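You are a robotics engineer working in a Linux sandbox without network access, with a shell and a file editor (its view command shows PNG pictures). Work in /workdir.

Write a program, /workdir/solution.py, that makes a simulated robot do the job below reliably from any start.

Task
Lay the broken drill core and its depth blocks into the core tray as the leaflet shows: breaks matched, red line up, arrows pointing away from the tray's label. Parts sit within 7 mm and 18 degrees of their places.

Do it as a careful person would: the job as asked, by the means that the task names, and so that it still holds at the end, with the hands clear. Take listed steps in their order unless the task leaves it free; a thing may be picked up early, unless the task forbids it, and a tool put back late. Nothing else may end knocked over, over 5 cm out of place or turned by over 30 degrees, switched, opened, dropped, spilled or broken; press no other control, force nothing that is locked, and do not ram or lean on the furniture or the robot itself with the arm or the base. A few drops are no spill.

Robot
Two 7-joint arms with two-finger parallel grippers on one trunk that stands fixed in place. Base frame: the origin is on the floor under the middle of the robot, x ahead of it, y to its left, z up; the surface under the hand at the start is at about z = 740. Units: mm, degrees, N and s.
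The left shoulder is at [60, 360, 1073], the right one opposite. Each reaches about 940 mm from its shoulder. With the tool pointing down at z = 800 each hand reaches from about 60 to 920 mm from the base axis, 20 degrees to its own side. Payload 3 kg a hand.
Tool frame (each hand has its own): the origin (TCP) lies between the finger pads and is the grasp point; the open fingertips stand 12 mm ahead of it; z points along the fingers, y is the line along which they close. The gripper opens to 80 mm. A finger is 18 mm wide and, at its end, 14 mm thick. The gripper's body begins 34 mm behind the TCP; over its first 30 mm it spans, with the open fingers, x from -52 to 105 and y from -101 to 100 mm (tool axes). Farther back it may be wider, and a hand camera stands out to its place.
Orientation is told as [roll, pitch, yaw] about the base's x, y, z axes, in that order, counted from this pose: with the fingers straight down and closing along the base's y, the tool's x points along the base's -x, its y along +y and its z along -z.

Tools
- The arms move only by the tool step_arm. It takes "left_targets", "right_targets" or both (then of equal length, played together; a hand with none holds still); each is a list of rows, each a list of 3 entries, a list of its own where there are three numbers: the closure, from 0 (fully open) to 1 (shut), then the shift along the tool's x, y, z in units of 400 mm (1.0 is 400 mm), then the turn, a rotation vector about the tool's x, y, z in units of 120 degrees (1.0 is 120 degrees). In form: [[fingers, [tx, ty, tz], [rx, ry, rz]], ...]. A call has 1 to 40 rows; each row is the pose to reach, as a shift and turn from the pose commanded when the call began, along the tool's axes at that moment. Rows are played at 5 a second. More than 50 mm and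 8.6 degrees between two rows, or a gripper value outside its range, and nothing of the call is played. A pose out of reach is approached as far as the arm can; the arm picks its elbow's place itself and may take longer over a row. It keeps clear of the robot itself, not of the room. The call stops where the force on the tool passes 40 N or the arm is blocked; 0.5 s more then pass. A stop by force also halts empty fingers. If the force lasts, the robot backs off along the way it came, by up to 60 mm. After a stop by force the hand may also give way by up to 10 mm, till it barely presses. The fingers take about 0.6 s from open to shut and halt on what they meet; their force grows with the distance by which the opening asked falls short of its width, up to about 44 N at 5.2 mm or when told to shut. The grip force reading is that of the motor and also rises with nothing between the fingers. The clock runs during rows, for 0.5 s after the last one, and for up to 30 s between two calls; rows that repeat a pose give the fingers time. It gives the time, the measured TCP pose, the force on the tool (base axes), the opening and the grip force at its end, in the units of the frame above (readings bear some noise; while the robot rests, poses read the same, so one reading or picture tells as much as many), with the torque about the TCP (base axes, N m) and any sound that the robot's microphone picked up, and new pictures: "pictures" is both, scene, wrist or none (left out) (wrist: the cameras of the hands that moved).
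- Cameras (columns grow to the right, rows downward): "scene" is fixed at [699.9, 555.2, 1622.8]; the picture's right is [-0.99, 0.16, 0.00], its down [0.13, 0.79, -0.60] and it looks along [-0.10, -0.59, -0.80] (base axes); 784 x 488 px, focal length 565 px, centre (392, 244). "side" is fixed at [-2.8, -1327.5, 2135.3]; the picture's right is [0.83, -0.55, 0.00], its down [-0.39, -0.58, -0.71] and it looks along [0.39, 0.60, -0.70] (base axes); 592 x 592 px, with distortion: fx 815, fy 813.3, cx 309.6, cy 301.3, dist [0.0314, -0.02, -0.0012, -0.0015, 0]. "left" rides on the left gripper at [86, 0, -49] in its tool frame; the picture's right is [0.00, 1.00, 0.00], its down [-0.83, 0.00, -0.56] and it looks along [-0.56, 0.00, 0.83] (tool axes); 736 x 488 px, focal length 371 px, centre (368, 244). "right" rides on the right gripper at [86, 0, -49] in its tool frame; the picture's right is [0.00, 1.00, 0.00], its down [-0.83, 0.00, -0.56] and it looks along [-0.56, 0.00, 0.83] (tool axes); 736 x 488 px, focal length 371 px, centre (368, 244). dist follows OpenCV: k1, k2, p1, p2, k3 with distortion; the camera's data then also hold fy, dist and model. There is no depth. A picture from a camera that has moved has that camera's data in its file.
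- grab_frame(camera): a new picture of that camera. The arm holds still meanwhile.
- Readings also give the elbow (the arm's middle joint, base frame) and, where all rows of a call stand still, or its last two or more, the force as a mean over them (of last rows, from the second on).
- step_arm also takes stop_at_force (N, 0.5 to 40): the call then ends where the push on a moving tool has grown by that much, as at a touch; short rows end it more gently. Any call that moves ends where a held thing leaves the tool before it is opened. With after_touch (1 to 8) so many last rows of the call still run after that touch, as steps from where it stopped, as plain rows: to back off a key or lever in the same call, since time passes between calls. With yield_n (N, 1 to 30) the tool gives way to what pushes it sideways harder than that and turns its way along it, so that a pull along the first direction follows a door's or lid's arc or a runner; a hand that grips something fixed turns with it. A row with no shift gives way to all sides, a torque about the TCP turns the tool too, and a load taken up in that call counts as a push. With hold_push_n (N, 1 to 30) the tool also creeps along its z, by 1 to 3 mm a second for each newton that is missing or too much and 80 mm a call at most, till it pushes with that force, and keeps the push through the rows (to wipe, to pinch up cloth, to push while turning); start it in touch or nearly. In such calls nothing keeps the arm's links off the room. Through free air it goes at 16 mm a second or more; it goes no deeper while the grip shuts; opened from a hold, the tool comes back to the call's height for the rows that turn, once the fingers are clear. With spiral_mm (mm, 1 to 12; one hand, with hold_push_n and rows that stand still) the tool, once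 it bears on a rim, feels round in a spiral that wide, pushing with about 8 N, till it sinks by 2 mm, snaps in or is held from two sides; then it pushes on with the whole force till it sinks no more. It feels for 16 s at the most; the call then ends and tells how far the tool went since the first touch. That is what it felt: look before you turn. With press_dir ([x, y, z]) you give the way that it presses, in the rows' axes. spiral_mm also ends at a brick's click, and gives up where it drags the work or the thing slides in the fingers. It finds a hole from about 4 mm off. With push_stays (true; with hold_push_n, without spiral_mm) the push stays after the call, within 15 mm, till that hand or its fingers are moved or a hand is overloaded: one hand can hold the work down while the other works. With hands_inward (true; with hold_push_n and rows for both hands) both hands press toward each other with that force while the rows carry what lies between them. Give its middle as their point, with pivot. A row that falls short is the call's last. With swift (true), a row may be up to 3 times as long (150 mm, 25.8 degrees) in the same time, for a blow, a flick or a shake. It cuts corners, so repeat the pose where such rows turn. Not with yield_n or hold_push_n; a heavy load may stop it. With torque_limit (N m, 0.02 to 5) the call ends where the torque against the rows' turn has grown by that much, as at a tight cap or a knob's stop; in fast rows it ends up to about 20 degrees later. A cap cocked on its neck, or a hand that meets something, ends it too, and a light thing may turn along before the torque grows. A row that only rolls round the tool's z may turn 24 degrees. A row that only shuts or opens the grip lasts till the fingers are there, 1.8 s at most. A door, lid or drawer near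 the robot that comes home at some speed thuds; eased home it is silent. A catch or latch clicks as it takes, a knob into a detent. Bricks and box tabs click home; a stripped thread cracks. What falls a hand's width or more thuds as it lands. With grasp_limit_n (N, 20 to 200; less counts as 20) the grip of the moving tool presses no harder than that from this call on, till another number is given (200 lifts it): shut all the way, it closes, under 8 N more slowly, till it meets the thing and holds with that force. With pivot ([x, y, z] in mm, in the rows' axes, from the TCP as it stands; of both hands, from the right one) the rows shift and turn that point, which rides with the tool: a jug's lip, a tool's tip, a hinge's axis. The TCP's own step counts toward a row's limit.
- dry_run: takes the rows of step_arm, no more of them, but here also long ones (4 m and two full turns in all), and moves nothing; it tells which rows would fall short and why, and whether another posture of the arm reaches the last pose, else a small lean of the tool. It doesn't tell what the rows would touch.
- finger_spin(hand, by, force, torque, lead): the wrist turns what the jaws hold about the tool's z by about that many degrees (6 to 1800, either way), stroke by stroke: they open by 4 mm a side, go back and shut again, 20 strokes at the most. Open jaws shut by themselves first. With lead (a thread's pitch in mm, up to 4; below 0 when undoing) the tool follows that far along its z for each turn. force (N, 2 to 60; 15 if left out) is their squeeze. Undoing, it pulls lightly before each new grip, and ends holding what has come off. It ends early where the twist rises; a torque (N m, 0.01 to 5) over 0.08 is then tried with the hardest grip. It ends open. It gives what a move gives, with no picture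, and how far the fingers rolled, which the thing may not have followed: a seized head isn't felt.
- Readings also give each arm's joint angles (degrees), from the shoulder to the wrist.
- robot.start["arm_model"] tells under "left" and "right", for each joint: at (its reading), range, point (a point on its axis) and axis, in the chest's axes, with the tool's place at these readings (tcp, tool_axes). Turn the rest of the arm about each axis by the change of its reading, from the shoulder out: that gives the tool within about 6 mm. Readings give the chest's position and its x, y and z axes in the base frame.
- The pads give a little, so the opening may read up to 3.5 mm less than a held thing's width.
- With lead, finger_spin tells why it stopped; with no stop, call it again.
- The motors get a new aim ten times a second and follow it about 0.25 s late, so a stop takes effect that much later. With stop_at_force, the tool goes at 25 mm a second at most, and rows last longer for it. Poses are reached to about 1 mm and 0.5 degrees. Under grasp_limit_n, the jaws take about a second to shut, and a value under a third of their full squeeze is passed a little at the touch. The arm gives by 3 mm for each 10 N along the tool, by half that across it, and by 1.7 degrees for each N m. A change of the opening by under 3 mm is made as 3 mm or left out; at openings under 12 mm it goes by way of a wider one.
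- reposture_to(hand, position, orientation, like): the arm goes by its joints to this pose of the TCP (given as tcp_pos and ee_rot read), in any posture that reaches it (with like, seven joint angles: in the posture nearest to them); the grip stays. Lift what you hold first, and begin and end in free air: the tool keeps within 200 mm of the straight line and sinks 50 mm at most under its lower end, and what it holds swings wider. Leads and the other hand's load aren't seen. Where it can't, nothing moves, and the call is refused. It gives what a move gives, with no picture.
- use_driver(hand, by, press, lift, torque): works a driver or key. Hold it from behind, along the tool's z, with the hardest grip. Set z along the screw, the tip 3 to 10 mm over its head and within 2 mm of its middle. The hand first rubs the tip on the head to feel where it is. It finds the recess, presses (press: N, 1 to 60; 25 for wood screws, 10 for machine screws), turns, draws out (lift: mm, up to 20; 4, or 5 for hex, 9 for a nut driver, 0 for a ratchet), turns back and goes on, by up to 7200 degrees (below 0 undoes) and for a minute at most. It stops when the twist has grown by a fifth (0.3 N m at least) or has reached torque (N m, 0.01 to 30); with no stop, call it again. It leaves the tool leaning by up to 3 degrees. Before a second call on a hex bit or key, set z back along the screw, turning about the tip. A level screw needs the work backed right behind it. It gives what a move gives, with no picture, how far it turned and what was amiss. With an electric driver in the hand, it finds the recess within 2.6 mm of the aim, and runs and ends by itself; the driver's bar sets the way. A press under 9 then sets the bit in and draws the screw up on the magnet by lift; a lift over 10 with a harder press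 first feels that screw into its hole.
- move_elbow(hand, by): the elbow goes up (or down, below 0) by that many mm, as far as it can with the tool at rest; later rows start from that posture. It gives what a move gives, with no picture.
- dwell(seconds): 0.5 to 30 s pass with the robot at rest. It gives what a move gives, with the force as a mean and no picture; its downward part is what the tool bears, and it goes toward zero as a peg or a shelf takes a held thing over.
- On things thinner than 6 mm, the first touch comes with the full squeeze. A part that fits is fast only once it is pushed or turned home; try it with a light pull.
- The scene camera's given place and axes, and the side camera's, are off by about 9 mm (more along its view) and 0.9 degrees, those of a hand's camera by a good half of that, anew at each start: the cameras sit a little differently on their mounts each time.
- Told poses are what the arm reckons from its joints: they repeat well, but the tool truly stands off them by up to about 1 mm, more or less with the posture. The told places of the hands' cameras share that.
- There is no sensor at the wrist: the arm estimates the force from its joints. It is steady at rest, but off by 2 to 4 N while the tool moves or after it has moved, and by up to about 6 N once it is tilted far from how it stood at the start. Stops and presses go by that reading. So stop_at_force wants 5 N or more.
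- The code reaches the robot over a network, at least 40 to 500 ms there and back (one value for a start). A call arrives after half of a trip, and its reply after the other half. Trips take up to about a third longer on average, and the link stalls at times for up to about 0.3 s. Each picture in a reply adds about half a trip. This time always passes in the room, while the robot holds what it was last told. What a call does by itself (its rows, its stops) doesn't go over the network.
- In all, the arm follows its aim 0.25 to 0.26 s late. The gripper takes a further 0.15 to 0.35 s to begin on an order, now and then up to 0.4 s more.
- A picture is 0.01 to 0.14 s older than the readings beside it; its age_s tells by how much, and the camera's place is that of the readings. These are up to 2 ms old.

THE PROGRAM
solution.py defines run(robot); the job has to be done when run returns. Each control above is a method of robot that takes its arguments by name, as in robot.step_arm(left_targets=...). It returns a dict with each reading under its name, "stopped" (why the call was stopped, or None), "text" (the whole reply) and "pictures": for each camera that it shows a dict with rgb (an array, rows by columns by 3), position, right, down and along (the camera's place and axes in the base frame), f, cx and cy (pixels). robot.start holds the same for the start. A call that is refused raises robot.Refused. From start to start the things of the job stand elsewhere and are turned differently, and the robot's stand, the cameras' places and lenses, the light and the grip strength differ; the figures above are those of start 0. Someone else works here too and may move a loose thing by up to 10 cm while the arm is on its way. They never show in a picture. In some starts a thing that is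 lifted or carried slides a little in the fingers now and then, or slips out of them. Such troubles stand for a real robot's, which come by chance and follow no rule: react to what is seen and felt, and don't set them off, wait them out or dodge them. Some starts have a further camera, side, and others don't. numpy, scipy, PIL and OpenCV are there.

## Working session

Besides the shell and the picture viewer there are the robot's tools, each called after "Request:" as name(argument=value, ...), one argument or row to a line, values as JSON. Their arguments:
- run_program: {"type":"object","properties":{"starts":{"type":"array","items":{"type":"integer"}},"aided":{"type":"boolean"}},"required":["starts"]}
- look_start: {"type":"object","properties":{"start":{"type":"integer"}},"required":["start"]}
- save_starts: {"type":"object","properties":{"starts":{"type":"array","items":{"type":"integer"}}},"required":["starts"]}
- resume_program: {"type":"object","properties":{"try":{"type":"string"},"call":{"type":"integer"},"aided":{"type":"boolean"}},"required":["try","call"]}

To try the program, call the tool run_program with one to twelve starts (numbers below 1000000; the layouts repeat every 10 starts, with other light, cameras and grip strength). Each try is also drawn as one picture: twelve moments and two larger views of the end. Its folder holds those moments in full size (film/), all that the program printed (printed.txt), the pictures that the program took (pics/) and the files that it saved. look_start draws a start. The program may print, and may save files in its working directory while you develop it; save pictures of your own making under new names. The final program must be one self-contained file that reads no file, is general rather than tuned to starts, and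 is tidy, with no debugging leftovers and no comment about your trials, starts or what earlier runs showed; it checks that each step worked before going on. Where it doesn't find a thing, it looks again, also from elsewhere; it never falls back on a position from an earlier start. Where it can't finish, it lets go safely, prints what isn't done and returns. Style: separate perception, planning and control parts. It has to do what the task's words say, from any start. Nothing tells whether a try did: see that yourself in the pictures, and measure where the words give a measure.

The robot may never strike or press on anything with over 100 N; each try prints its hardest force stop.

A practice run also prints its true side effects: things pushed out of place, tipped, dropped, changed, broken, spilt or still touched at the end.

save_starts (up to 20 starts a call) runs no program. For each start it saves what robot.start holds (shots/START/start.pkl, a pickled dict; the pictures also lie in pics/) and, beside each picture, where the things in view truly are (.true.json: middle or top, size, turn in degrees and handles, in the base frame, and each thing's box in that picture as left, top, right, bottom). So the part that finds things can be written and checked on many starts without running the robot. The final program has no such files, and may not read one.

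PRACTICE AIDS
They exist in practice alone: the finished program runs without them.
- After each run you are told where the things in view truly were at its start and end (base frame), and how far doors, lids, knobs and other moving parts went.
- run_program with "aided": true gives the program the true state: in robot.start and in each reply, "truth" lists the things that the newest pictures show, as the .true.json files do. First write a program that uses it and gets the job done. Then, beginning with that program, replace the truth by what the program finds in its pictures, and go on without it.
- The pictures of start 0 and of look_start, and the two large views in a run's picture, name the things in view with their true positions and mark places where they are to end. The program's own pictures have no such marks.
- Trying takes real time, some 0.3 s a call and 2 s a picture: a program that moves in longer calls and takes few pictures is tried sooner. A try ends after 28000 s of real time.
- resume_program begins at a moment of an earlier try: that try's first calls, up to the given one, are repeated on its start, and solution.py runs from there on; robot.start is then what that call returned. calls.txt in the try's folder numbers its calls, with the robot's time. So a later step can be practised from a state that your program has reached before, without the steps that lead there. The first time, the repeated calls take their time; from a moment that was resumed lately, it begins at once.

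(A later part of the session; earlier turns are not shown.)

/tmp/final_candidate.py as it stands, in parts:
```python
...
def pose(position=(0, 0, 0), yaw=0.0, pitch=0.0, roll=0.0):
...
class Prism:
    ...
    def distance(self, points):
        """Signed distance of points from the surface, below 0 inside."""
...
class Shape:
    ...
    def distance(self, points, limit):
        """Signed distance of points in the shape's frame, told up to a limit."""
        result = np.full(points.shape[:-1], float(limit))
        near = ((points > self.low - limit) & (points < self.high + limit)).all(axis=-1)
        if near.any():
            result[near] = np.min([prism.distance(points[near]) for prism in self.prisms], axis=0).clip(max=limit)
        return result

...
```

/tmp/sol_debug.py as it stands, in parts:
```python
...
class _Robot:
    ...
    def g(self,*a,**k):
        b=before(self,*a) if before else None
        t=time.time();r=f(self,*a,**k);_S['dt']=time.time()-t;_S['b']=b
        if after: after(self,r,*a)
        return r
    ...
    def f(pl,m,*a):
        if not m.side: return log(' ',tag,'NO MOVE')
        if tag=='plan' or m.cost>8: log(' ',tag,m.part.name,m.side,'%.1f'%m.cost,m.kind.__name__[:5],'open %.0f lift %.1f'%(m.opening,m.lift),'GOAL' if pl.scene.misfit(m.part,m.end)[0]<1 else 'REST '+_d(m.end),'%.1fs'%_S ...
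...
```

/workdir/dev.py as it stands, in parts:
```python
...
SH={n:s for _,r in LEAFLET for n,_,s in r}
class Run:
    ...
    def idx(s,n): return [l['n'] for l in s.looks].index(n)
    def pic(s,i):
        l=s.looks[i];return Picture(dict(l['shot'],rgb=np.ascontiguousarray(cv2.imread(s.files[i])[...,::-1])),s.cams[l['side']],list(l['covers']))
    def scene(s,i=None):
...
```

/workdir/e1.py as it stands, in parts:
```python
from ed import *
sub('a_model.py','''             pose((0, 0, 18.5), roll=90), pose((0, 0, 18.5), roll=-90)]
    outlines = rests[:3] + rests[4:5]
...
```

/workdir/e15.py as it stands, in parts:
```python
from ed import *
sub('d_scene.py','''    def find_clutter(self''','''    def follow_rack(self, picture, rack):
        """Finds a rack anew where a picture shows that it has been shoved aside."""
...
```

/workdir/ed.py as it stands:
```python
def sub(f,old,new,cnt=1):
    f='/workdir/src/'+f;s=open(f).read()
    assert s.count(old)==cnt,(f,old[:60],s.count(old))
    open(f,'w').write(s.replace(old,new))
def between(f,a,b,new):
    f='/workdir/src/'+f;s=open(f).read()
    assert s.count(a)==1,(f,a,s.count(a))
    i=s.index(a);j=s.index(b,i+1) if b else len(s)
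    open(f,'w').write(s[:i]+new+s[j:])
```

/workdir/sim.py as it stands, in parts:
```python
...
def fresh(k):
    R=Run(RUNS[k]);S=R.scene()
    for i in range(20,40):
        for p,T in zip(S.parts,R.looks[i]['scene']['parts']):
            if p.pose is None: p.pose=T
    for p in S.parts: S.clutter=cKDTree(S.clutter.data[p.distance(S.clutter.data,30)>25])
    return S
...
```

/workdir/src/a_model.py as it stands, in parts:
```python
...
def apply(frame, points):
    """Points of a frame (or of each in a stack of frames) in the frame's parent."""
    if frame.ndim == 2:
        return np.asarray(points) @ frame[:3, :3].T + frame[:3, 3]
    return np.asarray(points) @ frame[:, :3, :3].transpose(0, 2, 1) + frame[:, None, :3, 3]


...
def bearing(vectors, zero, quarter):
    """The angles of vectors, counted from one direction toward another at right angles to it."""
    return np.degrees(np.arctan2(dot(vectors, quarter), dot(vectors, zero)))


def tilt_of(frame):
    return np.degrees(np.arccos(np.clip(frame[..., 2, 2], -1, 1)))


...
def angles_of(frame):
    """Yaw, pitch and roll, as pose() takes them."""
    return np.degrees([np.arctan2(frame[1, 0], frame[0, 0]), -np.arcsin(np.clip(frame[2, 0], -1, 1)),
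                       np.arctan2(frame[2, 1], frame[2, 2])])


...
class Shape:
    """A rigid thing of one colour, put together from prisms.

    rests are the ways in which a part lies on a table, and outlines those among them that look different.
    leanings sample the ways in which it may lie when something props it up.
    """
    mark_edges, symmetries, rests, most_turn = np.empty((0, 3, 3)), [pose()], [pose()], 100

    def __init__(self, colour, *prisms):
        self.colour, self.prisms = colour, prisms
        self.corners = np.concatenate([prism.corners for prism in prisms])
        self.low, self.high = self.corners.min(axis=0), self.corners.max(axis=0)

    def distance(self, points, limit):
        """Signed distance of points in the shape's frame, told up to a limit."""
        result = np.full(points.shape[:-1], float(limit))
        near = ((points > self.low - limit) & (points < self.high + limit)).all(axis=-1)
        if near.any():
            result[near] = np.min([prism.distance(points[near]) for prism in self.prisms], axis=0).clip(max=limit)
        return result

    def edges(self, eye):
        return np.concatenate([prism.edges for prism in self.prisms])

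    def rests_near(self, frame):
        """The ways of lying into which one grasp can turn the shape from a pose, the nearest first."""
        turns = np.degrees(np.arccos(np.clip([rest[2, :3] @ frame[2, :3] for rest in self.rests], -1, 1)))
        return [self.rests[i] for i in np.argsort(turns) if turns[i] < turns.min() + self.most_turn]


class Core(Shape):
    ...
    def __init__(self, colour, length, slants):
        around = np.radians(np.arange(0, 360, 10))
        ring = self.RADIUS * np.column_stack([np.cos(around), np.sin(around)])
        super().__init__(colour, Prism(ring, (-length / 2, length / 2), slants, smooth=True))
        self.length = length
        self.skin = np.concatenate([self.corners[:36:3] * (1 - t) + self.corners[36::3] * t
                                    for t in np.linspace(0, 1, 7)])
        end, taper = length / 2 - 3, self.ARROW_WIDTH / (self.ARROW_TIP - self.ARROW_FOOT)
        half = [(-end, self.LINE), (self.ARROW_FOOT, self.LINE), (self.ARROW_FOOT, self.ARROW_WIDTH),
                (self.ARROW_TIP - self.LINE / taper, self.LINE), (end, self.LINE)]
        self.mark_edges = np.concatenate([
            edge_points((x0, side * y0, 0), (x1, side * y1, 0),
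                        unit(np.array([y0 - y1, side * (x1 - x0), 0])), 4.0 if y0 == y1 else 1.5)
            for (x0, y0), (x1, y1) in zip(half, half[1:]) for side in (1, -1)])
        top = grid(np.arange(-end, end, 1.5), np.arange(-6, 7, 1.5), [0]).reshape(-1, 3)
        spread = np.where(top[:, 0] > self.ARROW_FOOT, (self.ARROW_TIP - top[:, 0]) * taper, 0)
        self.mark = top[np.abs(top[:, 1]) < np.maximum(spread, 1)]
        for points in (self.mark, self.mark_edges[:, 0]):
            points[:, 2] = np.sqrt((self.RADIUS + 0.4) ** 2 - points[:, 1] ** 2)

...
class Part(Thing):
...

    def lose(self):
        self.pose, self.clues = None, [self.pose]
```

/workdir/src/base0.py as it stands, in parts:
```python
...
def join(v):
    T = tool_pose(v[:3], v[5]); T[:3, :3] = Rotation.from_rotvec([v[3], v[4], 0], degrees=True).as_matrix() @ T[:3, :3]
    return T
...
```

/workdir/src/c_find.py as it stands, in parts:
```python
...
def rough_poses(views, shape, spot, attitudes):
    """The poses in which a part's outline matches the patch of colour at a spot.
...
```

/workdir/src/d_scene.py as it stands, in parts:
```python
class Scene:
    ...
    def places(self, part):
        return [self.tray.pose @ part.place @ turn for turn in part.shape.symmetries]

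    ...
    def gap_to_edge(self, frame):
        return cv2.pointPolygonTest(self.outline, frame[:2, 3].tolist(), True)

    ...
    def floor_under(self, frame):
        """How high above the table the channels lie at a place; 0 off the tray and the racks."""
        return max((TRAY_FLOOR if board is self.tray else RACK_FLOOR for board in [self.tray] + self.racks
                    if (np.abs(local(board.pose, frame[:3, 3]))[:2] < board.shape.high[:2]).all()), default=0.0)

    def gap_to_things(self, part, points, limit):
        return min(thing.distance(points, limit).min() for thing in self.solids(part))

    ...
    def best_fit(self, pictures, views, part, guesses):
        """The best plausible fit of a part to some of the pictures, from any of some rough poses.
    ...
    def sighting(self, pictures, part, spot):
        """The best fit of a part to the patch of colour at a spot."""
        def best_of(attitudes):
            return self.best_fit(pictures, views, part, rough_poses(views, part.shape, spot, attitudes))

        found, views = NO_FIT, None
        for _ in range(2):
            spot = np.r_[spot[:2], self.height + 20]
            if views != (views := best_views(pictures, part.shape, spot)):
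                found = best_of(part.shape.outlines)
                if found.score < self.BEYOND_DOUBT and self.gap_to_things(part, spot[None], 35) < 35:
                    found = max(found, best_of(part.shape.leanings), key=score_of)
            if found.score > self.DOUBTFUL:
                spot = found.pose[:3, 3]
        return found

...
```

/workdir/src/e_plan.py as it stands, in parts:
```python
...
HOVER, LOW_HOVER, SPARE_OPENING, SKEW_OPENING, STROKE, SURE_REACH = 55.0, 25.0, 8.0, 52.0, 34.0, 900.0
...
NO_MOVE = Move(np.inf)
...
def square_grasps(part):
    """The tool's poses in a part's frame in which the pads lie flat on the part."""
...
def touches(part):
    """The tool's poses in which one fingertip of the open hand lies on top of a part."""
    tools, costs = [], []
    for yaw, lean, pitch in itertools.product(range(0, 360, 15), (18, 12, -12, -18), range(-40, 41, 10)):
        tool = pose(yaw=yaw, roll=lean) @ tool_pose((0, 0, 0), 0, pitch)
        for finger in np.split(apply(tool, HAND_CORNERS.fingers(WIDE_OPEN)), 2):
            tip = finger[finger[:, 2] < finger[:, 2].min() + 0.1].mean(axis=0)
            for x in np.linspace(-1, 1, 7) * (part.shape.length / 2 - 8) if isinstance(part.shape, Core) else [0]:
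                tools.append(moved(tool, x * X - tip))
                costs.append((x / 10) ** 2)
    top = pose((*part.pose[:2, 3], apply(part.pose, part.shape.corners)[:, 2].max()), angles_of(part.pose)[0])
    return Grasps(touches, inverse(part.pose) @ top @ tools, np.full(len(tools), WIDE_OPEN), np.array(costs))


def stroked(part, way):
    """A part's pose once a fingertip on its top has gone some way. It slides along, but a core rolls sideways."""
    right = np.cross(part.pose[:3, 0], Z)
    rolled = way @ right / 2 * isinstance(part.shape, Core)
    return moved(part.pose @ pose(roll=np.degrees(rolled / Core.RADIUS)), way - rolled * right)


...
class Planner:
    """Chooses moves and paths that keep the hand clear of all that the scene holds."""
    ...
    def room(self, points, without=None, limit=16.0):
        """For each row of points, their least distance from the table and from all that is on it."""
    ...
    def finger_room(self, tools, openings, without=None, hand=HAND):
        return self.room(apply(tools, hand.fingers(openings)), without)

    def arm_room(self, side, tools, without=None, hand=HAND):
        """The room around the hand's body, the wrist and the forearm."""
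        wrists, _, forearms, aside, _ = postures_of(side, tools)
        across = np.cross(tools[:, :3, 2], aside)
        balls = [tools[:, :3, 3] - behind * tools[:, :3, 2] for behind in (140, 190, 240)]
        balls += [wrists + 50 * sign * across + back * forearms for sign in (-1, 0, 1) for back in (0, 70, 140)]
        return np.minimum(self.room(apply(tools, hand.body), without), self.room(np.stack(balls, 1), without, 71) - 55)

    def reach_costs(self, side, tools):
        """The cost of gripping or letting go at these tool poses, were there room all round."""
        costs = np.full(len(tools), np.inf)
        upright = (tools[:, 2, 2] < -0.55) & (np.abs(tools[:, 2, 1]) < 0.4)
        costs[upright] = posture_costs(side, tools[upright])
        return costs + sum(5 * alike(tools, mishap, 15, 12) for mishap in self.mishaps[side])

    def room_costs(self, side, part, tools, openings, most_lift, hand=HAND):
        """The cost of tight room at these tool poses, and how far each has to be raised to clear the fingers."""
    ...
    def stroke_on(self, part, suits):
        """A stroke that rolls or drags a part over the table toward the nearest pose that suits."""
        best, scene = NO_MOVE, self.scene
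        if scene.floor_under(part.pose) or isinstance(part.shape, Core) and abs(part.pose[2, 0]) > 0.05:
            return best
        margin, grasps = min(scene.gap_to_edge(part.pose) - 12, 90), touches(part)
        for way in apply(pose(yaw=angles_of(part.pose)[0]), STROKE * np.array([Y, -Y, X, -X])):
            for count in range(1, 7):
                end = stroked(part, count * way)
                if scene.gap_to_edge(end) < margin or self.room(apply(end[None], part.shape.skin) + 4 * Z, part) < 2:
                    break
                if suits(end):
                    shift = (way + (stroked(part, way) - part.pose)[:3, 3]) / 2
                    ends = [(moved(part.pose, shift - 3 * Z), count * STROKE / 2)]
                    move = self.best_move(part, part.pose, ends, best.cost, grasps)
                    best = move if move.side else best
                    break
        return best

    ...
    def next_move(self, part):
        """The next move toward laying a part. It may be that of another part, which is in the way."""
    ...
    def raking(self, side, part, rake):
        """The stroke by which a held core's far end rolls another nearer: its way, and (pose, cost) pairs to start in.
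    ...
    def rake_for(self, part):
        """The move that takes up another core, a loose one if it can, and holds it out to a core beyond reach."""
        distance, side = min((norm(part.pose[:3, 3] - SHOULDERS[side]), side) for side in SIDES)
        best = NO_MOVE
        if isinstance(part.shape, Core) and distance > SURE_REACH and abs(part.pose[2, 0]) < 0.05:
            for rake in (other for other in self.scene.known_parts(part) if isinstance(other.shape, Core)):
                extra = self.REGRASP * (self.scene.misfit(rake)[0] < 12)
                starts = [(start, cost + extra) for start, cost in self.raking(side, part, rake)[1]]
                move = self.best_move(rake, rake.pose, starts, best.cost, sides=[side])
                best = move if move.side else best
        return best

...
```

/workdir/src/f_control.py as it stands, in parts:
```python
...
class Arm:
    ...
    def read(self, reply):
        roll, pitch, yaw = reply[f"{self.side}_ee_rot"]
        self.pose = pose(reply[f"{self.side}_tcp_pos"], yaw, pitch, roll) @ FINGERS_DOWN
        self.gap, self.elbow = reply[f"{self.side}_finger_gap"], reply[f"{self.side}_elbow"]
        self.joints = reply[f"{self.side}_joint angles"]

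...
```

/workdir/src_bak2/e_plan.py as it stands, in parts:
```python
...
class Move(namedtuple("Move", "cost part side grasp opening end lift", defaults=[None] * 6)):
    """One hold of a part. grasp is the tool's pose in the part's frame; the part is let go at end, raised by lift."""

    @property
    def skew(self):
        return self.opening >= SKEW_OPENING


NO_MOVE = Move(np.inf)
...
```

View /workdir/v/a.png

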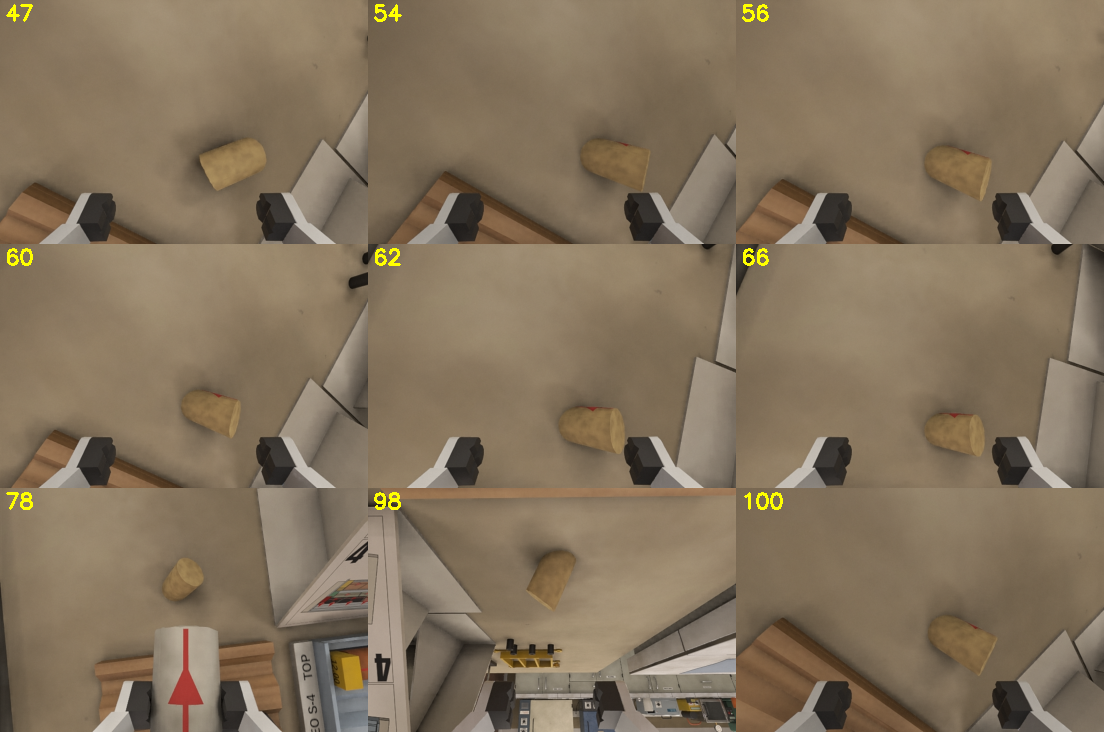

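```bash
cd /workdir && grep -n "def rough_poses" -B1 -A42 src/c_find.py; cat > t69.py <<'E'
from dev import *
R=Run('046')
for n in (47,54,56,60,62,66,78,96,98,100,102,104,110):
    i=R.idx(n);S=R.scene(i);p=R.pic(i);part=S.parts[3];sh=part.shape
    spot=np.array([953,257,760.]) if n not in(47,110) else R.scene(i+1).parts[3].pose[:3,3]
    out=[]
    for att in (sh.outlines,sh.leanings,sh.leanings[-1:]):
        t=time.time();f=S.best_fit([p],[p],part,rough_poses([p],sh,spot,att))
        out.append('%.2f %s %s %.1fs'%(f.score,None if f.pose is None else f.pose[:3,3].round(),None if f.pose is None else f.pose[:3,0].round(2),time.time()-t))
    print(n,' | '.join(out))
E
python t69.py
```

```text
181-
182:def rough_poses(views, shape, spot, attitudes):
183-    """The poses in which a part's outline matches the patch of colour at a spot.
184-
185-    A core's roll is told by its mark; where that is out of sight, several rolls are given.
186-    """
187-    for rest in attitudes:
188-        guess = match_outline(views, shape, [pose(spot, yaw) @ moved(rest, -20 * Z) for yaw in range(0, 360, 20)])
189-        if contrast(views, shape, guess) < 0.4:
190-            continue
191-        if isinstance(shape, Block):
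192-            yield guess
193-            continue
194-        for frame in (match_mark(views, shape, guess @ pose(yaw=yaw)) for yaw in (0, 180)):
195-            if mark_hidden(views, frame):
196-                yield from (match_outline(views, shape, [frame @ pose(roll=roll)]) for roll in (-72, -24, 24, 72))
197-            else:
198-                yield match_mark(views, shape, match_outline(views, shape, [frame]))
199-
200-
201-def textured(grey):
202-    return np.abs(cv2.Sobel(cv2.GaussianBlur(np.log(grey + np.float32(30)), (0, 0), 1), -1, 1, 0)) > 0.12
203-
204-
205-def stereo_points(first, second, third, known):
206-    """Points on the textured surfaces in pictures taken side by side, but for those on known convex bodies.
207-
208-    The first two pictures are matched with each other, and the third has to bear each match out.
209-    """
210-    right, base = unit(second.eye - first.eye), norm(second.eye - first.eye)
211-    down = unit(np.cross(first.pose[:3, 2], right))
212-    pixels = grid(*map(np.arange, first.open.shape))[..., ::-1] - first.centre
213-    rays = pixels @ [right, down] + first.focal * np.cross(right, down)
214-    greys = [sample(cv2.GaussianBlur(picture.rgb[..., 1], (0, 0), 0.8), picture.project(picture.eye + rays))
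215-             for picture in (first, second)]
216-    matcher = cv2.StereoSGBM_create(0, 96, 5, 200, 800, disp12MaxDiff=1, uniquenessRatio=20,
217-                                    speckleWindowSize=150, speckleRange=1)
218-    disparity = matcher.compute(*(np.pad(grey, ((0, 0), (96, 0))) for grey in greys))[:, 96:] / 16
219-    matched = textured(greys[0]) & (800 * disparity > first.focal * base)
220-    points = first.eye + rays[matched] * base / disparity[matched][:, None]
221-    points = points[::len(points) // 30000 + 1]
222-    keep = sample(cv2.dilate(np.float32(textured(third.rgb[..., 1])), np.ones((3, 3))), third.project(points)) > 0.5
223-    for picture in (first, second, third):
224-        keep &= sample(cv2.erode(picture.open - picture.mask(known), np.ones((25, 25))), picture.project(points)) > 0.99
47 0.91 [968. 251. 758.] [-0.8   0.59 -0.  ] 0.2s | 0.91 [968. 252. 758.] [-0.8   0.59 -0.  ] 0.6s | 0.28 [966. 263. 776.] [-0.29 -0.22 -0.93] 0.2s
54 0.33 [955. 260. 758.] [ 0.24 -0.97  0.  ] 0.2s | 0.70 [955. 262. 764.] [-0.2   0.38 -0.9 ] 0.6s | 0.70 [955. 262. 764.] [-0.2   0.38 -0.9 ] 0.2s
56 0.34 [958. 256. 758.] [ 0.34 -0.94  0.  ] 0.2s | 0.60 [955. 263. 766.] [-0.2   0.36 -0.91] 0.6s | 0.45 [954. 268. 767.] [ 0.18 -0.21  0.96] 0.2s
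60 0.38 [954. 256. 758.] [ 0.11 -0.99  0.  ] 0.2s | 0.52 [954. 265. 766.] [-0.18  0.28 -0.94] 0.5s | 0.52 [954. 265. 766.] [-0.18  0.28 -0.94] 0.2s
62 0.36 [954. 259. 758.] [-0.25  0.97  0.  ] 0.2s | 0.45 [955. 261. 765.] [-0.19  0.48 -0.85] 0.5s | 0.36 [954. 266. 763.] [ 0.2  -0.25  0.95] 0.2s
66 0.38 [952. 257. 758.] [-0.17  0.99  0.  ] 0.3s | 0.54 [953. 262. 766.] [-0.2   0.34 -0.92] 0.6s | 0.54 [953. 262. 766.] [-0.2   0.34 -0.92] 0.2s
78 0.31 [950. 264. 758.] [-0.56  0.83  0.  ] 0.3s | 0.65 [952. 260. 768.] [-0.16  0.37 -0.92] 0.6s | 0.65 [952. 260. 768.] [-0.16  0.37 -0.92] 0.2s
96 0.50 [963. 263. 759.] [-0.94 -0.29 -0.2 ] 0.2s | 0.46 [968. 265. 758.] [-0.92 -0.39 -0.  ] 0.6s | 0.31 [949. 254. 771.] [-0.32  0.25 -0.91] 0.1s
98 0.43 [956. 260. 759.] [-0.95  0.25 -0.2 ] 0.3s | 0.69 [952. 259. 763.] [-0.18  0.4  -0.9 ] 0.6s | 0.69 [952. 259. 763.] [-0.18  0.4  -0.9 ] 0.2s
100 0.37 [954. 257. 758.] [-0.38  0.93 -0.  ] 0.3s | 0.67 [952. 263. 764.] [ 0.19 -0.39  0.9 ] 0.7s | 0.62 [952. 262. 764.] [-0.17  0.29 -0.94] 0.2s
102 0.36 [952. 254. 758.] [ 0.09 -1.   -0.  ] 0.2s | 0.57 [953. 262. 766.] [-0.19  0.33 -0.92] 0.6s | 0.57 [953. 262. 766.] [-0.19  0.33 -0.92] 0.2s
104 0.36 [952. 253. 758.] [ 0.1 -1.   0. ] 0.3s | 0.42 [953. 268. 769.] [ 0.18 -0.15  0.97] 0.6s | 0.42 [953. 268. 769.] [ 0.18 -0.15  0.97] 0.2s
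110 0.83 [930. 257. 758.] [-0.42  0.91 -0.  ] 0.2s | 0.81 [930. 257. 758.] [-0.42  0.91  0.  ] 0.6s | 0.27 [932. 261. 772.] [ 0.41 -0.08  0.91] 0.2s
```

```bash
cd /workdir && grep -n "for x in" src_bak7/e_plan.py | sed -n 1,8p; grep -n "def match_outline" -B1 -A22 src/c_find.py; grep -n "def mark_hidden" -A6 src/c_find.py; cat t53.py | head -40
```

```text
99:            for x in (0, -12, 12, -24, 24) if abs(x) < shape.length / 2 - 12
125:                 for skew in (22, -22, 33, -33) for x in range(-24, 25, 8) for bite in (6.0, 11.0)]
150:            for x in (0, 8, -8, 15, -15) if isinstance(part.shape, Core) else [0]:
288:                      for x in range(-90, 91, 45) for y in (-TRAY_PITCH, 0) if y < part.place[1, 3] for yaw in (0, 180)]
101-
102:def match_outline(pictures, shape, frames):
103-    """Takes the best of some attitudes, and shifts and turns it until it covers the most of the shape's colour."""
104-    def gain(frame):
105-        return overlap(pictures, shape, frame) @ [-0.5, 1]
106-
107-    best = frames[0]
108-    axes = [X, Y] + [unit(picture.eye - best[:3, 3]) for picture in pictures[:-1]]
109-    for size in (8, 4, 2):
110-        if size > 2:
111-            best = max([best] + [moved(frame, (best - frame)[:3, 3]) for frame in frames], key=gain)
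112-        most = gain(best)
113-        steps = [(sign * size * axis, None) for axis in axes for sign in (1, -1)]
114-        steps += [(0, sign * 2 * size * Z) for sign in (1, -1)]
115-        for _ in range(6):
116-            before = most
117-            for step in steps:
118-                trial = moved(best, *step)
119-                if (value := gain(trial)) > most:
120-                    best, most = trial, value
121-            if most == before:
122-                break
123-    return best
124-
126:def mark_hidden(pictures, frame):
127-    return all(unit(local(frame, picture.eye))[2] < 0.2 for picture in pictures)
128-
129-
130-def match_mark(pictures, shape, frame):
131-    """Rolls a core's pose until its mark lies on the red in the pictures, or is out of sight if they show none."""
132-    frames = frame @ np.array([pose((x, 0, 0), roll=roll) for roll in range(-180, 180, 3) for x in (-3, 0, 3)])
# the other person's moves, offline
from sim import *
rng=np.random.default_rng(int(sys.argv[1]));mode=sys.argv[2];n=bad=0
for k in range(10):
    S0=fresh(k)
    D=[min(norm(p.pose[:3,3]-s) for s in SHOULDERS.values()) for p in S0.parts]
    idx=[i for i,p in enumerate(S0.parts) if (D[i]>840)==(mode=='far') and not S0.floor_under(p.pose)]
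    for i in idx*int(sys.argv[3]):
        S=fresh(k);p=S.parts[i]
        for q in S.parts[:i]: q.pose=S.places(q)[0]
        for _ in range(200):
            a=rng.uniform(0,2*np.pi);w=rng.uniform(50,100)*np.array([np.cos(a),np.sin(a),0])
            right=np.cross(p.pose[:3,0],Z)
            T=moved(p.pose@pose(roll=18*round(np.degrees(w@right/18)/18)*isinstance(p.shape,Core)),w)
            if S.gap_to_edge(T)>30 and all(S.gap_to_things(p,apply(moved(T,-f*w),p.shape.skin),5)>1 and Planner(S).room(apply(moved(T,-f*w+9*Z),p.shape.skin)[None],p)[0]>0 for f in (0,.3,.6)): break
        else: continue
        p.pose=T;ok,s,dt=play(S,p,n=14);bad+=not ok;n+=1
        print(k,i,p.name[:12],T[:3,3].round(),angles_of(T).round(),'d%.0f'%min(norm(T[:3,3]-s) for s in SHOULDERS.values()),'OK' if ok else 'FAIL',s,'%.0fs'%dt,flush=True)
print('bad',bad,'of',n)
```

```bash
cd /workdir && cat > e16.py <<'E'
from ed import *
sub('a_model.py','''    leanings sample the ways in which it may lie when something props it up.
    """
    mark_edges, symmetries, rests, most_turn = np.empty((0, 3, 3)), [pose()], [pose()], 100
''','''    stands are those in which it stands on end; leanings sample those in which something props it up.
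    """
    mark_edges, symmetries, rests, stands, most_turn = np.empty((0, 3, 3)), [pose()], [pose()], [], 100
''')
sub('a_model.py','''        self.length = length
''','''        self.length = length
        self.stands = [pose(abs(face[0]) * length / 2 * Z, pitch=90) @ pose(yaw=-bearing(face, X, Y))
                       for face in self.prisms[0].faces]
''')
sub('c_find.py','''        if isinstance(shape, Block):
            yield guess
''','''        if isinstance(shape, Block) or tilt_of(rest) > 85:
            yield guess
''')
sub('c_find.py',"    A core's roll is told by its mark;","    A lying core's roll is told by its mark;")
sub('d_scene.py','''                if found.score < self.BEYOND_DOUBT and self.gap_to_things(part, spot[None], 35) < 35:
''','''                if found.score < self.SURE * self.LIKELIER:
                    found = max(found, best_of(part.shape.stands), key=score_of)
                if found.score < self.BEYOND_DOUBT and self.gap_to_things(part, spot[None], 35) < 35:
''')
sub('e_plan.py','''    """The tool's poses in which one fingertip of the open hand lies on top of a part."""
    tools, costs = [], []
''','''    """The tool's poses in which one fingertip of the open hand lies on top of a part, where it won't tip it up."""
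    tools, costs, spread = [], [], max(int(part.shape.high[0] - 26) // 5, 0)
''')
sub('e_plan.py','''            for x in np.linspace(-1, 1, 7) * (part.shape.length / 2 - 8) if isinstance(part.shape, Core) else [0]:
''','''            for x in 5 * np.arange(-spread, spread + 1):
''')
E
python e16.py; awk 'length>120' src/[a-z]_*.py
cat > t69.py <<'E'
from dev import *
print([(n[:9],max(int(s.high[0]-26)//5,0)) for n,s in SH.items()])
R=Run('046')
for n in (47,54,56,60,62,66,78,96,98,100,102,104,110):
    i=R.idx(n);S=R.scene(i);p=R.pic(i);part=S.parts[3];sh=part.shape
    spot=np.array([953,257,760.]) if n not in(47,110) else R.scene(i+1).parts[3].pose[:3,3]
    t=time.time();f=S.sighting([p],part,spot);part.pose=f.pose;m=Planner(S).next_move(part) if n in(54,60,98) else NO_MOVE
    print(n,'%.2f %s %s %.1fs'%(f.score,None if f.pose is None else f.pose[:3,3].round(),None if f.pose is None else f.pose[:3,0].round(2),time.time()-t),m.cost,m.kind)
E
python t69.py; cat sim.py
```

```text
[('yellow de', 0), ('short lat', 1), ('long late', 4), ('short san', 1), ('long sand', 3), ('green dep', 0), ('long marl', 4), ('short mar', 0), ('long lime', 4), ('short lim', 0), ('red depth', 0), ('short bas', 1), ('long basa', 4), ('short gra', 0), ('long gran', 2), ('white dep', 0)]
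47 0.91 [968. 251. 758.] [-0.8   0.59 -0.  ] 0.2s inf None
54 0.69 [955. 262. 764.] [-0.2   0.39 -0.9 ] 0.9s inf None
56 0.73 [955. 262. 764.] [-0.2   0.39 -0.9 ] 0.2s inf None
60 0.74 [954. 262. 763.] [-0.2   0.39 -0.9 ] 0.8s inf None
62 0.78 [954. 262. 763.] [-0.2  0.4 -0.9] 0.3s inf None
66 0.73 [953. 260. 763.] [-0.2   0.39 -0.9 ] 0.3s inf None
78 0.74 [952. 259. 765.] [-0.18  0.4  -0.9 ] 0.3s inf None
96 0.71 [955. 259. 761.] [-0.19  0.39 -0.9 ] 0.3s inf None
98 0.69 [952. 259. 762.] [-0.18  0.4  -0.9 ] 0.8s inf None
100 0.71 [952. 261. 764.] [-0.19  0.39 -0.9 ] 0.3s inf None
102 0.66 [953. 260. 764.] [-0.19  0.39 -0.9 ] 0.3s inf None
104 0.75 [953. 260. 763.] [-0.19  0.39 -0.9 ] 0.3s inf None
110 0.82 [930. 257. 758.] [-0.42  0.91 -0.  ] 0.1s inf None
# offline planner simulator: tumbled parts
from dev import *
RUNS=['014_start10','016_start21','014_start12','016_start23','012_start4','016_start25','015_start16','015_start17','015_start18','016_start9']
def fresh(k):
    R=Run(RUNS[k]);S=R.scene()
    for i in range(20,40):
        for p,T in zip(S.parts,R.looks[i]['scene']['parts']):
            if p.pose is None: p.pose=T
    for p in S.parts: S.clutter=cKDTree(S.clutter.data[p.distance(S.clutter.data,30)>25])
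    return S
def settle(S,p,T):
    if S.misfit(p,T)[0]<1: return T
    r=p.shape.rests_near(T)[0];yaw=angles_of(T@inverse(r))[0]
    return pose((T[0,3],T[1,3],S.height+S.floor_under(T)),yaw)@r
def after_roll(m): return stroked(m.part,STROKE*unit((m.end-m.part.pose)[:3,3]))
def play(S,p,verbose=False,n=9):
    P=Planner(S);out=[];t=time.time()
    for k in range(n):
        m=P.next_move(p)
        if not m.side: out.append('NONE');break
        m.part.pose=after_roll(m) if m.kind is touches else settle(S,m.part,m.end)
        if m.kind is touches: out.append('roll')
        out.append('%s%s%.0f%s'%('' if m.part is p else '*',m.side[0].upper() if m.kind is skew_grasps else m.side[0],m.cost,'' if S.misfit(m.part)[0]<1 else '(%.0f,%.0f t%.0f)'%(*m.part.pose[:2,3],tilt_of(m.part.pose))))
        if S.misfit(p)[0]<1: break
    return S.misfit(p)[0]<1,' '.join(out),time.time()-t
if __name__=='__main__':
    rng=np.random.default_rng(int(sys.argv[1]));kind=sys.argv[2];bad=0
    for k in range(10):
      for rep in range(int(sys.argv[3])):
        S=fresh(k);idx=[i for i,p in enumerate(S.parts) if isinstance(p.shape,Block)==(kind!='core')]
        i=rng.choice(idx);p=S.parts[i]
        for q in S.parts[:i]: q.pose=S.places(q)[0]
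        a,b=p.pose[:3,3],S.places(p)[0][:3,3]
        if kind=='core': att=p.shape.rests[rng.integers(20)] if rng.random()<.6 else pose((0,0,p.shape.length/2),0,90,rng.uniform(0,360))
        else: att=p.shape.rests[rng.choice([1,2,3,2,3,4,5,6])]
        for _ in range(300):
            c=a+(b-a)*rng.random()+rng.normal(0,25,3);c[2]=S.height
            T=pose(c,rng.uniform(0,360))@att
            if kind=='table' and S.floor_under(T): continue
            T=S.let_down(p.shape,T,T[:3,3]+300*Z)
            if S.gap_to_edge(T)>15 and S.gap_to_things(p,apply(T,p.shape.skin),5)>(-1.6 if S.floor_under(T) else 1): break
        p.pose=T;ok,s,dt=play(S,p);bad+=not ok
        print(k,p.name[:12],T[:3,3].round(),angles_of(T).round(),'OK' if ok else 'FAIL',s,'%.0fs'%dt,flush=True)
    print('bad',bad)
```

```bash
cd /workdir && cat > e17.py <<'E'
from ed import *
sub('a_model.py','''    def lose(self):''','''    @property
    def can_roll(self):
        return isinstance(self.shape, Core) and abs(self.pose[2, 0]) < 0.05

    def lose(self):''')
sub('e_plan.py','rolled = way @ right / 2 * isinstance(part.shape, Core)','rolled = way @ right / 2 * part.can_roll')
sub('e_plan.py','if scene.floor_under(part.pose) or isinstance(part.shape, Core) and abs(part.pose[2, 0]) > 0.05:','if scene.floor_under(part.pose):')
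sub('e_plan.py','if isinstance(part.shape, Core) and distance > SURE_REACH and abs(part.pose[2, 0]) < 0.05:','if part.can_roll and distance > SURE_REACH:')
sub('e_plan.py','''    top = pose((*part.pose[:2, 3], apply(part.pose, part.shape.corners)[:, 2].max()), angles_of(part.pose)[0])
''','''    corners = apply(part.pose, part.shape.corners)
    highest = corners[:, 2].max()
    top = pose((*corners[corners[:, 2] > highest - 3, :2].mean(axis=0), highest), angles_of(part.pose)[0])
''')
E
python e17.py; awk 'length>120' src/[a-z]_*.py; python t69.py | sed -n 3,11p; sed -i 's/STROKE\*unit((m.end-m.part.pose)\[:3,3\]))/STROKE*unit((m.end-m.part.pose)[:3,3]*(1,1,0)))/' sim.py; (timeout 560 python sim.py 5 core 4 > o1.txt 2>&1 &) ; timeout 560 python t53.py 3 far 2 > o2.txt 2>&1; grep -c OK o1.txt o2.txt; grep -v OK o1.txt o2.txt | cut -c1-200
```

```text
54 0.69 [955. 262. 764.] [-0.2   0.39 -0.9 ] 1.1s 20.47336058882847 <function touches at 0x7fc98a0d3060>
56 0.73 [955. 262. 764.] [-0.2   0.39 -0.9 ] 0.3s inf None
60 0.74 [954. 262. 763.] [-0.2   0.39 -0.9 ] 1.0s 20.513912882629512 <function touches at 0x7fc98a0d3060>
62 0.78 [954. 262. 763.] [-0.2  0.4 -0.9] 0.3s inf None
66 0.73 [953. 260. 763.] [-0.2   0.39 -0.9 ] 0.3s inf None
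78 0.74 [952. 259. 765.] [-0.18  0.4  -0.9 ] 0.3s inf None
96 0.71 [955. 259. 761.] [-0.19  0.39 -0.9 ] 0.3s inf None
98 0.69 [952. 259. 762.] [-0.18  0.4  -0.9 ] 1.0s 20.2213763959477 <function touches at 0x7fc98a0d3060>
100 0.71 [952. 261. 764.] [-0.19  0.39 -0.9 ] 0.3s inf None
o1.txt:25
o2.txt:35
o2.txt:0 7 short marl p [ 932. -694.  758.] [-38.   0. 144.] d986 FAIL NONE 1s
o2.txt:0 13 short granit [952. 127. 758.] [178.  -0. 126.] d974 FAIL NONE 1s
o2.txt:1 2 long laterit [1002.  196.  758.] [165.  -0.  90.] d1007 FAIL NONE 1s
o2.txt:1 11 short basalt [ 986. -418.  758.] [  82.   -0. -147.] d980 FAIL NONE 1s
o2.txt:1 2 long laterit [987. 211. 758.] [165.  -0. 126.] d990 FAIL *l11(604,-168 t0) NONE 2s
o2.txt:3 1 short lateri [ 961. -573.  759.] [-172.   -0. -109.] d978 FAIL NONE 1s
o2.txt:3 13 short granit [950. 157. 759.] [-78.  -0. -74.] d965 FAIL NONE 1s
o2.txt:3 1 short lateri [ 988. -562.  759.] [-172.   -0.  -91.] d1000 FAIL NONE 1s
o2.txt:3 13 short granit [936. 117. 759.] [-78.  -0.  -2.] d962 FAIL NONE 1s
o2.txt:5 2 long laterit [971.  92. 758.] [19.  0. 54.] d1001 FAIL NONE 1s
o2.txt:5 2 long laterit [954.  45. 758.] [  19.    0. -180.] d999 FAIL NONE 1s
o2.txt:6 1 short lateri [ 977. -488.  758.] [ 47.  -0. -89.] d978 FAIL NONE 1s
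o2.txt:9 12 long basalt  [995. 300. 758.] [ -88.   -0. -148.] d988 FAIL NONE 1s
o2.txt:bad 13 of 48
```

```bash
cd /workdir && python - <<'E'
s=open('sim.py').read()
s=s.replace("""        if not m.side: out.append('NONE');break
""","""        if not m.side and (r:=P.rake_for(p)).side:
            p.pose=stroked(p,P.raking(r.side,p,r.part)[0]);out.append('rake%.0f'%r.cost);continue
        if not m.side: out.append('NONE');break
""")
open('sim.py','w').write(s)
E
sed -i 's/n=14/n=24/' t53.py; timeout 560 python t53.py 3 far 2 > o2.txt 2>&1; grep -E "rake|FAIL|bad" o2.txt | cut -c1-200; grep -c OK o1.txt; grep -v OK o1.txt
```

```text
0 7 short marl p [ 932. -694.  758.] [-38.   0. 144.] d986 FAIL rake13 rake12 rake17 rake18 NONE 7s
0 13 short granit [952. 127. 758.] [178.  -0. 126.] d974 FAIL NONE 3s
1 2 long laterit [1002.  196.  758.] [165.  -0.  90.] d1007 FAIL NONE 3s
1 11 short basalt [ 986. -418.  758.] [  82.   -0. -147.] d980 FAIL NONE 3s
1 2 long laterit [987. 211. 758.] [165.  -0. 126.] d990 FAIL *l11(604,-168 t0) rake8 NONE 4s
3 1 short lateri [ 961. -573.  759.] [-172.   -0. -109.] d978 OK rake14 rake10 rake6 roll r92(952,-505 t107) roll r26(918,-510 t107) r84(592,48 t72) roll l18(580,36 t18) l20(588,48 t0) r6 14s
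3 13 short granit [950. 157. 759.] [-78.  -0. -74.] d965 FAIL NONE 3s
3 1 short lateri [ 988. -562.  759.] [-172.   -0.  -91.] d1000 FAIL rake18 rake14 rake9 rake8 rake8 rake7 rake6 rake5 NONE 10s
3 13 short granit [936. 117. 759.] [-78.  -0.  -2.] d962 FAIL NONE 3s
5 2 long laterit [971.  92. 758.] [19.  0. 54.] d1001 OK rake18 rake15 *l8(552,-324 t0) rake9 roll l27(922,129 t108) l89(540,-252 t72) roll l18(540,-269 t18) r5 9s
5 2 long laterit [954.  45. 758.] [  19.    0. -180.] d999 OK rake18 rake15 rake9 roll l29(905,82 t18) l34(552,-272 t0) r4 7s
6 1 short lateri [ 977. -488.  758.] [ 47.  -0. -89.] d978 OK rake10 roll r43(952,-465 t163) roll r22(939,-453 t109) r123(544,308 t108) l80(544,308 t72) l50(544,308 t36) l22(576,-224 t0) r4 16s
9 12 long basalt  [995. 300. 758.] [ -88.   -0. -148.] d988 FAIL NONE 3s
bad 9 of 48
40
bad 0
```

```bash
cd /workdir && cat > t70.py <<'E'
from sim import *
for k,i,x,y,yaw,roll in ((1,11,986,-418,82,-147),(9,12,995,300,-88,-148),(3,13,950,157,-78,-74),(3,13,936,117,-78,-2),(0,13,952,127,178,126),(1,2,1002,196,165,90)):
    S=fresh(k);p=S.parts[i]
    for q in S.parts[:i]: q.pose=S.places(q)[0]
    p.pose=pose((x,y,S.height+18),yaw,0,roll);P=Planner(S)
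    side='left' if y>0 else 'right'
    way,st=P.raking(side,p,S.parts[14])
    ahead=apply(stroked(p,1.5*way)[None],p.shape.skin)
    print(k,p.name,way,len(st),'room',P.room(ahead+4*Z,p),'leaflet',S.leaflet.distance(ahead,100).min(),'clutter',S.clutter.query(ahead)[0].min(),'edge',S.gap_to_edge(p.pose))
    for r in S.parts:
        if r is p or not isinstance(r.shape,Core) or r.shape.length<70: continue
        st=P.raking(side,p,r)[1];g=square_grasps(r)
        if st: print('   ',r.name,r.pose[:2,3].round(),[int(np.isfinite(P.reach_costs(side,s@g.tools)).sum()) for s,_ in st],[int(np.isfinite(P.reach_costs(side,s@g.tools)+P.reach_costs(side,r.pose@g.tools)).sum()) for s,_ in st])
E
python t70.py
```

```text
1 short basalt piece [-33.67   4.73   0.  ] 6 room [4.38] leaflet 100.0 clutter 102.18316685575937 edge 50.0
    long laterite piece [823. -28.] [108, 126, 37, 34, 70, 84] [0, 60, 0, 30, 0, 6]
    long sandstone piece [ 824. -167.] [118, 130, 39, 39, 66, 90] [0, 84, 0, 39, 2, 24]
    long marl piece [765.  30.] [132, 114, 46, 35, 72, 72] [0, 102, 0, 35, 0, 42]
    long limestone piece [ 766. -111.] [106, 66, 39, 30, 58, 58] [0, 66, 0, 30, 8, 58]
    long basalt piece [760. 205.] [66, 66, 39, 20, 42, 52] [0, 0, 0, 0, 0, 0]
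    long granite piece [ 818. -306.] [60, 60, 20, 17, 34, 40] [12, 36, 0, 17, 14, 6]
9 long basalt piece [-33.98  -1.19   0.  ] 6 room [4.13] leaflet 100.0 clutter 173.75044858690288 edge 41.0
    long laterite piece [773. -29.] [66, 66, 24, 24, 12, 12] [54, 0, 12, 0, 12, 0]
    long sandstone piece [ 773. -168.] [66, 66, 24, 24, 12, 16] [10, 0, 0, 0, 5, 0]
    long marl piece [715.  29.] [66, 66, 30, 24, 12, 12] [66, 0, 30, 0, 12, 0]
    long limestone piece [ 715. -112.] [66, 66, 24, 18, 9, 9] [66, 0, 24, 0, 9, 0]
    long granite piece [ 768. -307.] [42, 42, 18, 12, 6, 9] [0, 0, 0, 0, 0, 0]
3 short granite piece [-33.26  -7.07   0.  ] 6 room [4.14] leaflet 80.2200439802861 clutter 220.82483316942597 edge 86.0
    long laterite piece [ 823. -130.] [241, 255, 192, 192, 101, 115] [0, 0, 0, 0, 0, 0]
    long sandstone piece [ 823. -269.] [241, 255, 192, 200, 104, 120] [0, 0, 0, 0, 0, 0]
    long marl piece [765. -72.] [255, 244, 214, 184, 110, 105] [186, 0, 122, 0, 100, 0]
    long limestone piece [ 765. -212.] [239, 205, 198, 184, 96, 96] [0, 0, 0, 0, 0, 0]
    long basalt piece [ 707. -121.] [193, 191, 196, 168, 93, 92] [193, 0, 184, 0, 93, 0]
    long granite piece [ 607. -422.] [193, 189, 168, 172, 97, 87] [0, 0, 0, 0, 0, 0]
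3 short granite piece [-33.26  -7.07   0.  ] 6 room [4.32] leaflet 41.63551566147254 clutter 262.6974586411751 edge 100.0
    long laterite piece [ 823. -130.] [252, 253, 224, 220, 117, 130] [0, 0, 0, 0, 0, 0]
    long sandstone piece [ 823. -269.] [237, 251, 220, 236, 116, 140] [0, 0, 0, 0, 0, 0]
    long marl piece [765. -72.] [249, 246, 242, 214, 126, 126] [186, 0, 140, 0, 111, 0]
    long limestone piece [ 765. -212.] [251, 255, 232, 216, 115, 118] [0, 0, 0, 0, 0, 0]
    long basalt piece [ 707. -121.] [258, 255, 226, 200, 113, 114] [252, 0, 204, 0, 113, 0]
    long granite piece [ 607. -422.] [259, 253, 198, 202, 117, 113] [0, 0, 0, 0, 0, 0]
0 short granite piece [ 1.19 33.98  0.  ] 6 room [4.02] leaflet 100.0 clutter 147.89286019413095 edge 84.0
    long laterite piece [ 773. -230.] [253, 255, 230, 226, 128, 148] [0, 0, 0, 0, 0, 0]
    long sandstone piece [ 773. -369.] [241, 255, 220, 232, 128, 155] [0, 0, 0, 0, 0, 0]
    long marl piece [ 715. -172.] [255, 248, 246, 214, 133, 132] [192, 0, 146, 0, 119, 0]
    long limestone piece [ 715. -313.] [255, 255, 230, 212, 123, 126] [0, 0, 0, 0, 0, 0]
    long basalt piece [ 657. -221.] [259, 257, 236, 200, 121, 121] [239, 0, 194, 0, 121, 0]
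    long granite piece [ 568. -620.] [259, 255, 202, 202, 119, 125] [0, 0, 0, 0, 0, 0]
1 long laterite piece [ -8.8  -32.84   0.  ] 0 room [0.3] leaflet 0.29789831722669646 clutter 311.7461786342164 edge 34.0
```

```bash
cd /workdir && cat > t70.py <<'E'
from sim import *
for k,i,x,y,yaw,roll in ((1,11,986,-418,82,-147),(9,12,995,300,-88,-148),(3,13,950,157,-78,-74),(0,13,952,127,178,126)):
    S=fresh(k);p=S.parts[i]
    for q in S.parts[:i]: q.pose=S.places(q)[0]
    p.pose=pose((x,y,S.height+18),yaw,0,roll);P=Planner(S)
    side='left' if y>0 else 'right'
    print(k,p.name,'leaflet y',apply(S.leaflet.pose,S.leaflet.shape.corners)[[0,3],1])
    for r in S.parts:
        if r is p or not isinstance(r.shape,Core): continue
        st=P.raking(side,p,r)[1];g=square_grasps(r);o=[]
        for s,_ in st:
            ok=np.isfinite(P.reach_costs(side,s@g.tools)+P.reach_costs(side,r.pose@g.tools))
            if ok.any():
                a=np.isfinite(P.room_costs(side,r,r.pose@g.tools[ok],g.openings[ok],0)[0]);b=np.isfinite(P.room_costs(side,r,s@g.tools[ok],g.openings[ok],6)[0])
                o.append('%d/%d/%d f%.0f a%.0f'%(ok.sum(),a.sum(),b.sum(),P.finger_room(s@g.tools[ok],g.openings[ok],r).max(),P.arm_room(side,s@g.tools[ok],r).max()))
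        if o: print('   ',r.name,r.pose[:2,3].round(),o)
E
python t70.py
```

```text
1 short basalt piece leaflet y [ 142.13 -281.81]
    long laterite piece [823. -28.] ['60/0/60 f16 a16', '30/0/12 f16 a8', '6/0/6 f16 a6']
    long sandstone piece [ 824. -167.] ['84/0/62 f16 a16', '39/0/9 f16 a8', '2/0/0 f16 a14', '24/0/24 f16 a11']
    long marl piece [765.  30.] ['102/0/60 f16 a16', '35/0/15 f16 a11', '42/0/42 f16 a16']
    long limestone piece [ 766. -111.] ['66/0/36 f16 a16', '30/0/16 f16 a12', '8/0/5 f16 a16', '58/0/44 f16 a16']
    long granite piece [ 818. -306.] ['12/0/0 f16 a-1', '36/0/30 f16 a16', '17/0/5 f16 a8', '14/0/14 f16 a16', '6/0/6 f16 a9']
9 long basalt piece leaflet y [ 142.23 -281.77]
    long laterite piece [773. -29.] ['54/0/54 f16 a16', '12/0/12 f16 a16', '12/0/12 f16 a16']
    long sandstone piece [ 773. -168.] ['10/0/10 f16 a16', '5/0/5 f16 a16']
    long marl piece [715.  29.] ['66/0/66 f16 a16', '30/0/30 f16 a16', '12/0/12 f16 a16']
    long limestone piece [ 715. -112.] ['66/0/66 f16 a16', '24/0/24 f16 a16', '9/0/9 f16 a16']
3 short granite piece leaflet y [  41.62 -382.38]
    short laterite piece [823. -57.] ['10/0/10 f16 a16', '9/0/9 f16 a16']
    long marl piece [765. -72.] ['186/0/186 f16 a16', '122/0/122 f16 a16', '100/0/100 f16 a16']
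    short marl piece [ 765. -143.] ['24/0/24 f16 a16', '12/0/12 f16 a16']
    short basalt piece [707. -55.] ['60/0/60 f16 a16', '24/0/24 f16 a16', '11/0/11 f16 a16']
    long basalt piece [ 707. -121.] ['193/0/193 f16 a16', '184/0/184 f16 a16', '93/0/93 f16 a16']
0 short granite piece leaflet y [ -58.51 -482.51]
    short laterite piece [ 773. -157.] ['8/0/8 f16 a16', '12/0/12 f16 a16']
    long marl piece [ 715. -172.] ['192/0/192 f16 a16', '146/0/146 f16 a16', '119/0/119 f16 a16']
    short marl piece [ 715. -243.] ['2/0/2 f16 a16', '5/0/5 f16 a16']
    short basalt piece [ 657. -155.] ['66/0/66 f16 a16', '38/0/38 f16 a16', '24/0/24 f16 a16']
    long basalt piece [ 657. -221.] ['239/0/239 f16 a16', '194/0/194 f16 a16', '121/0/118 f16 a16']
```

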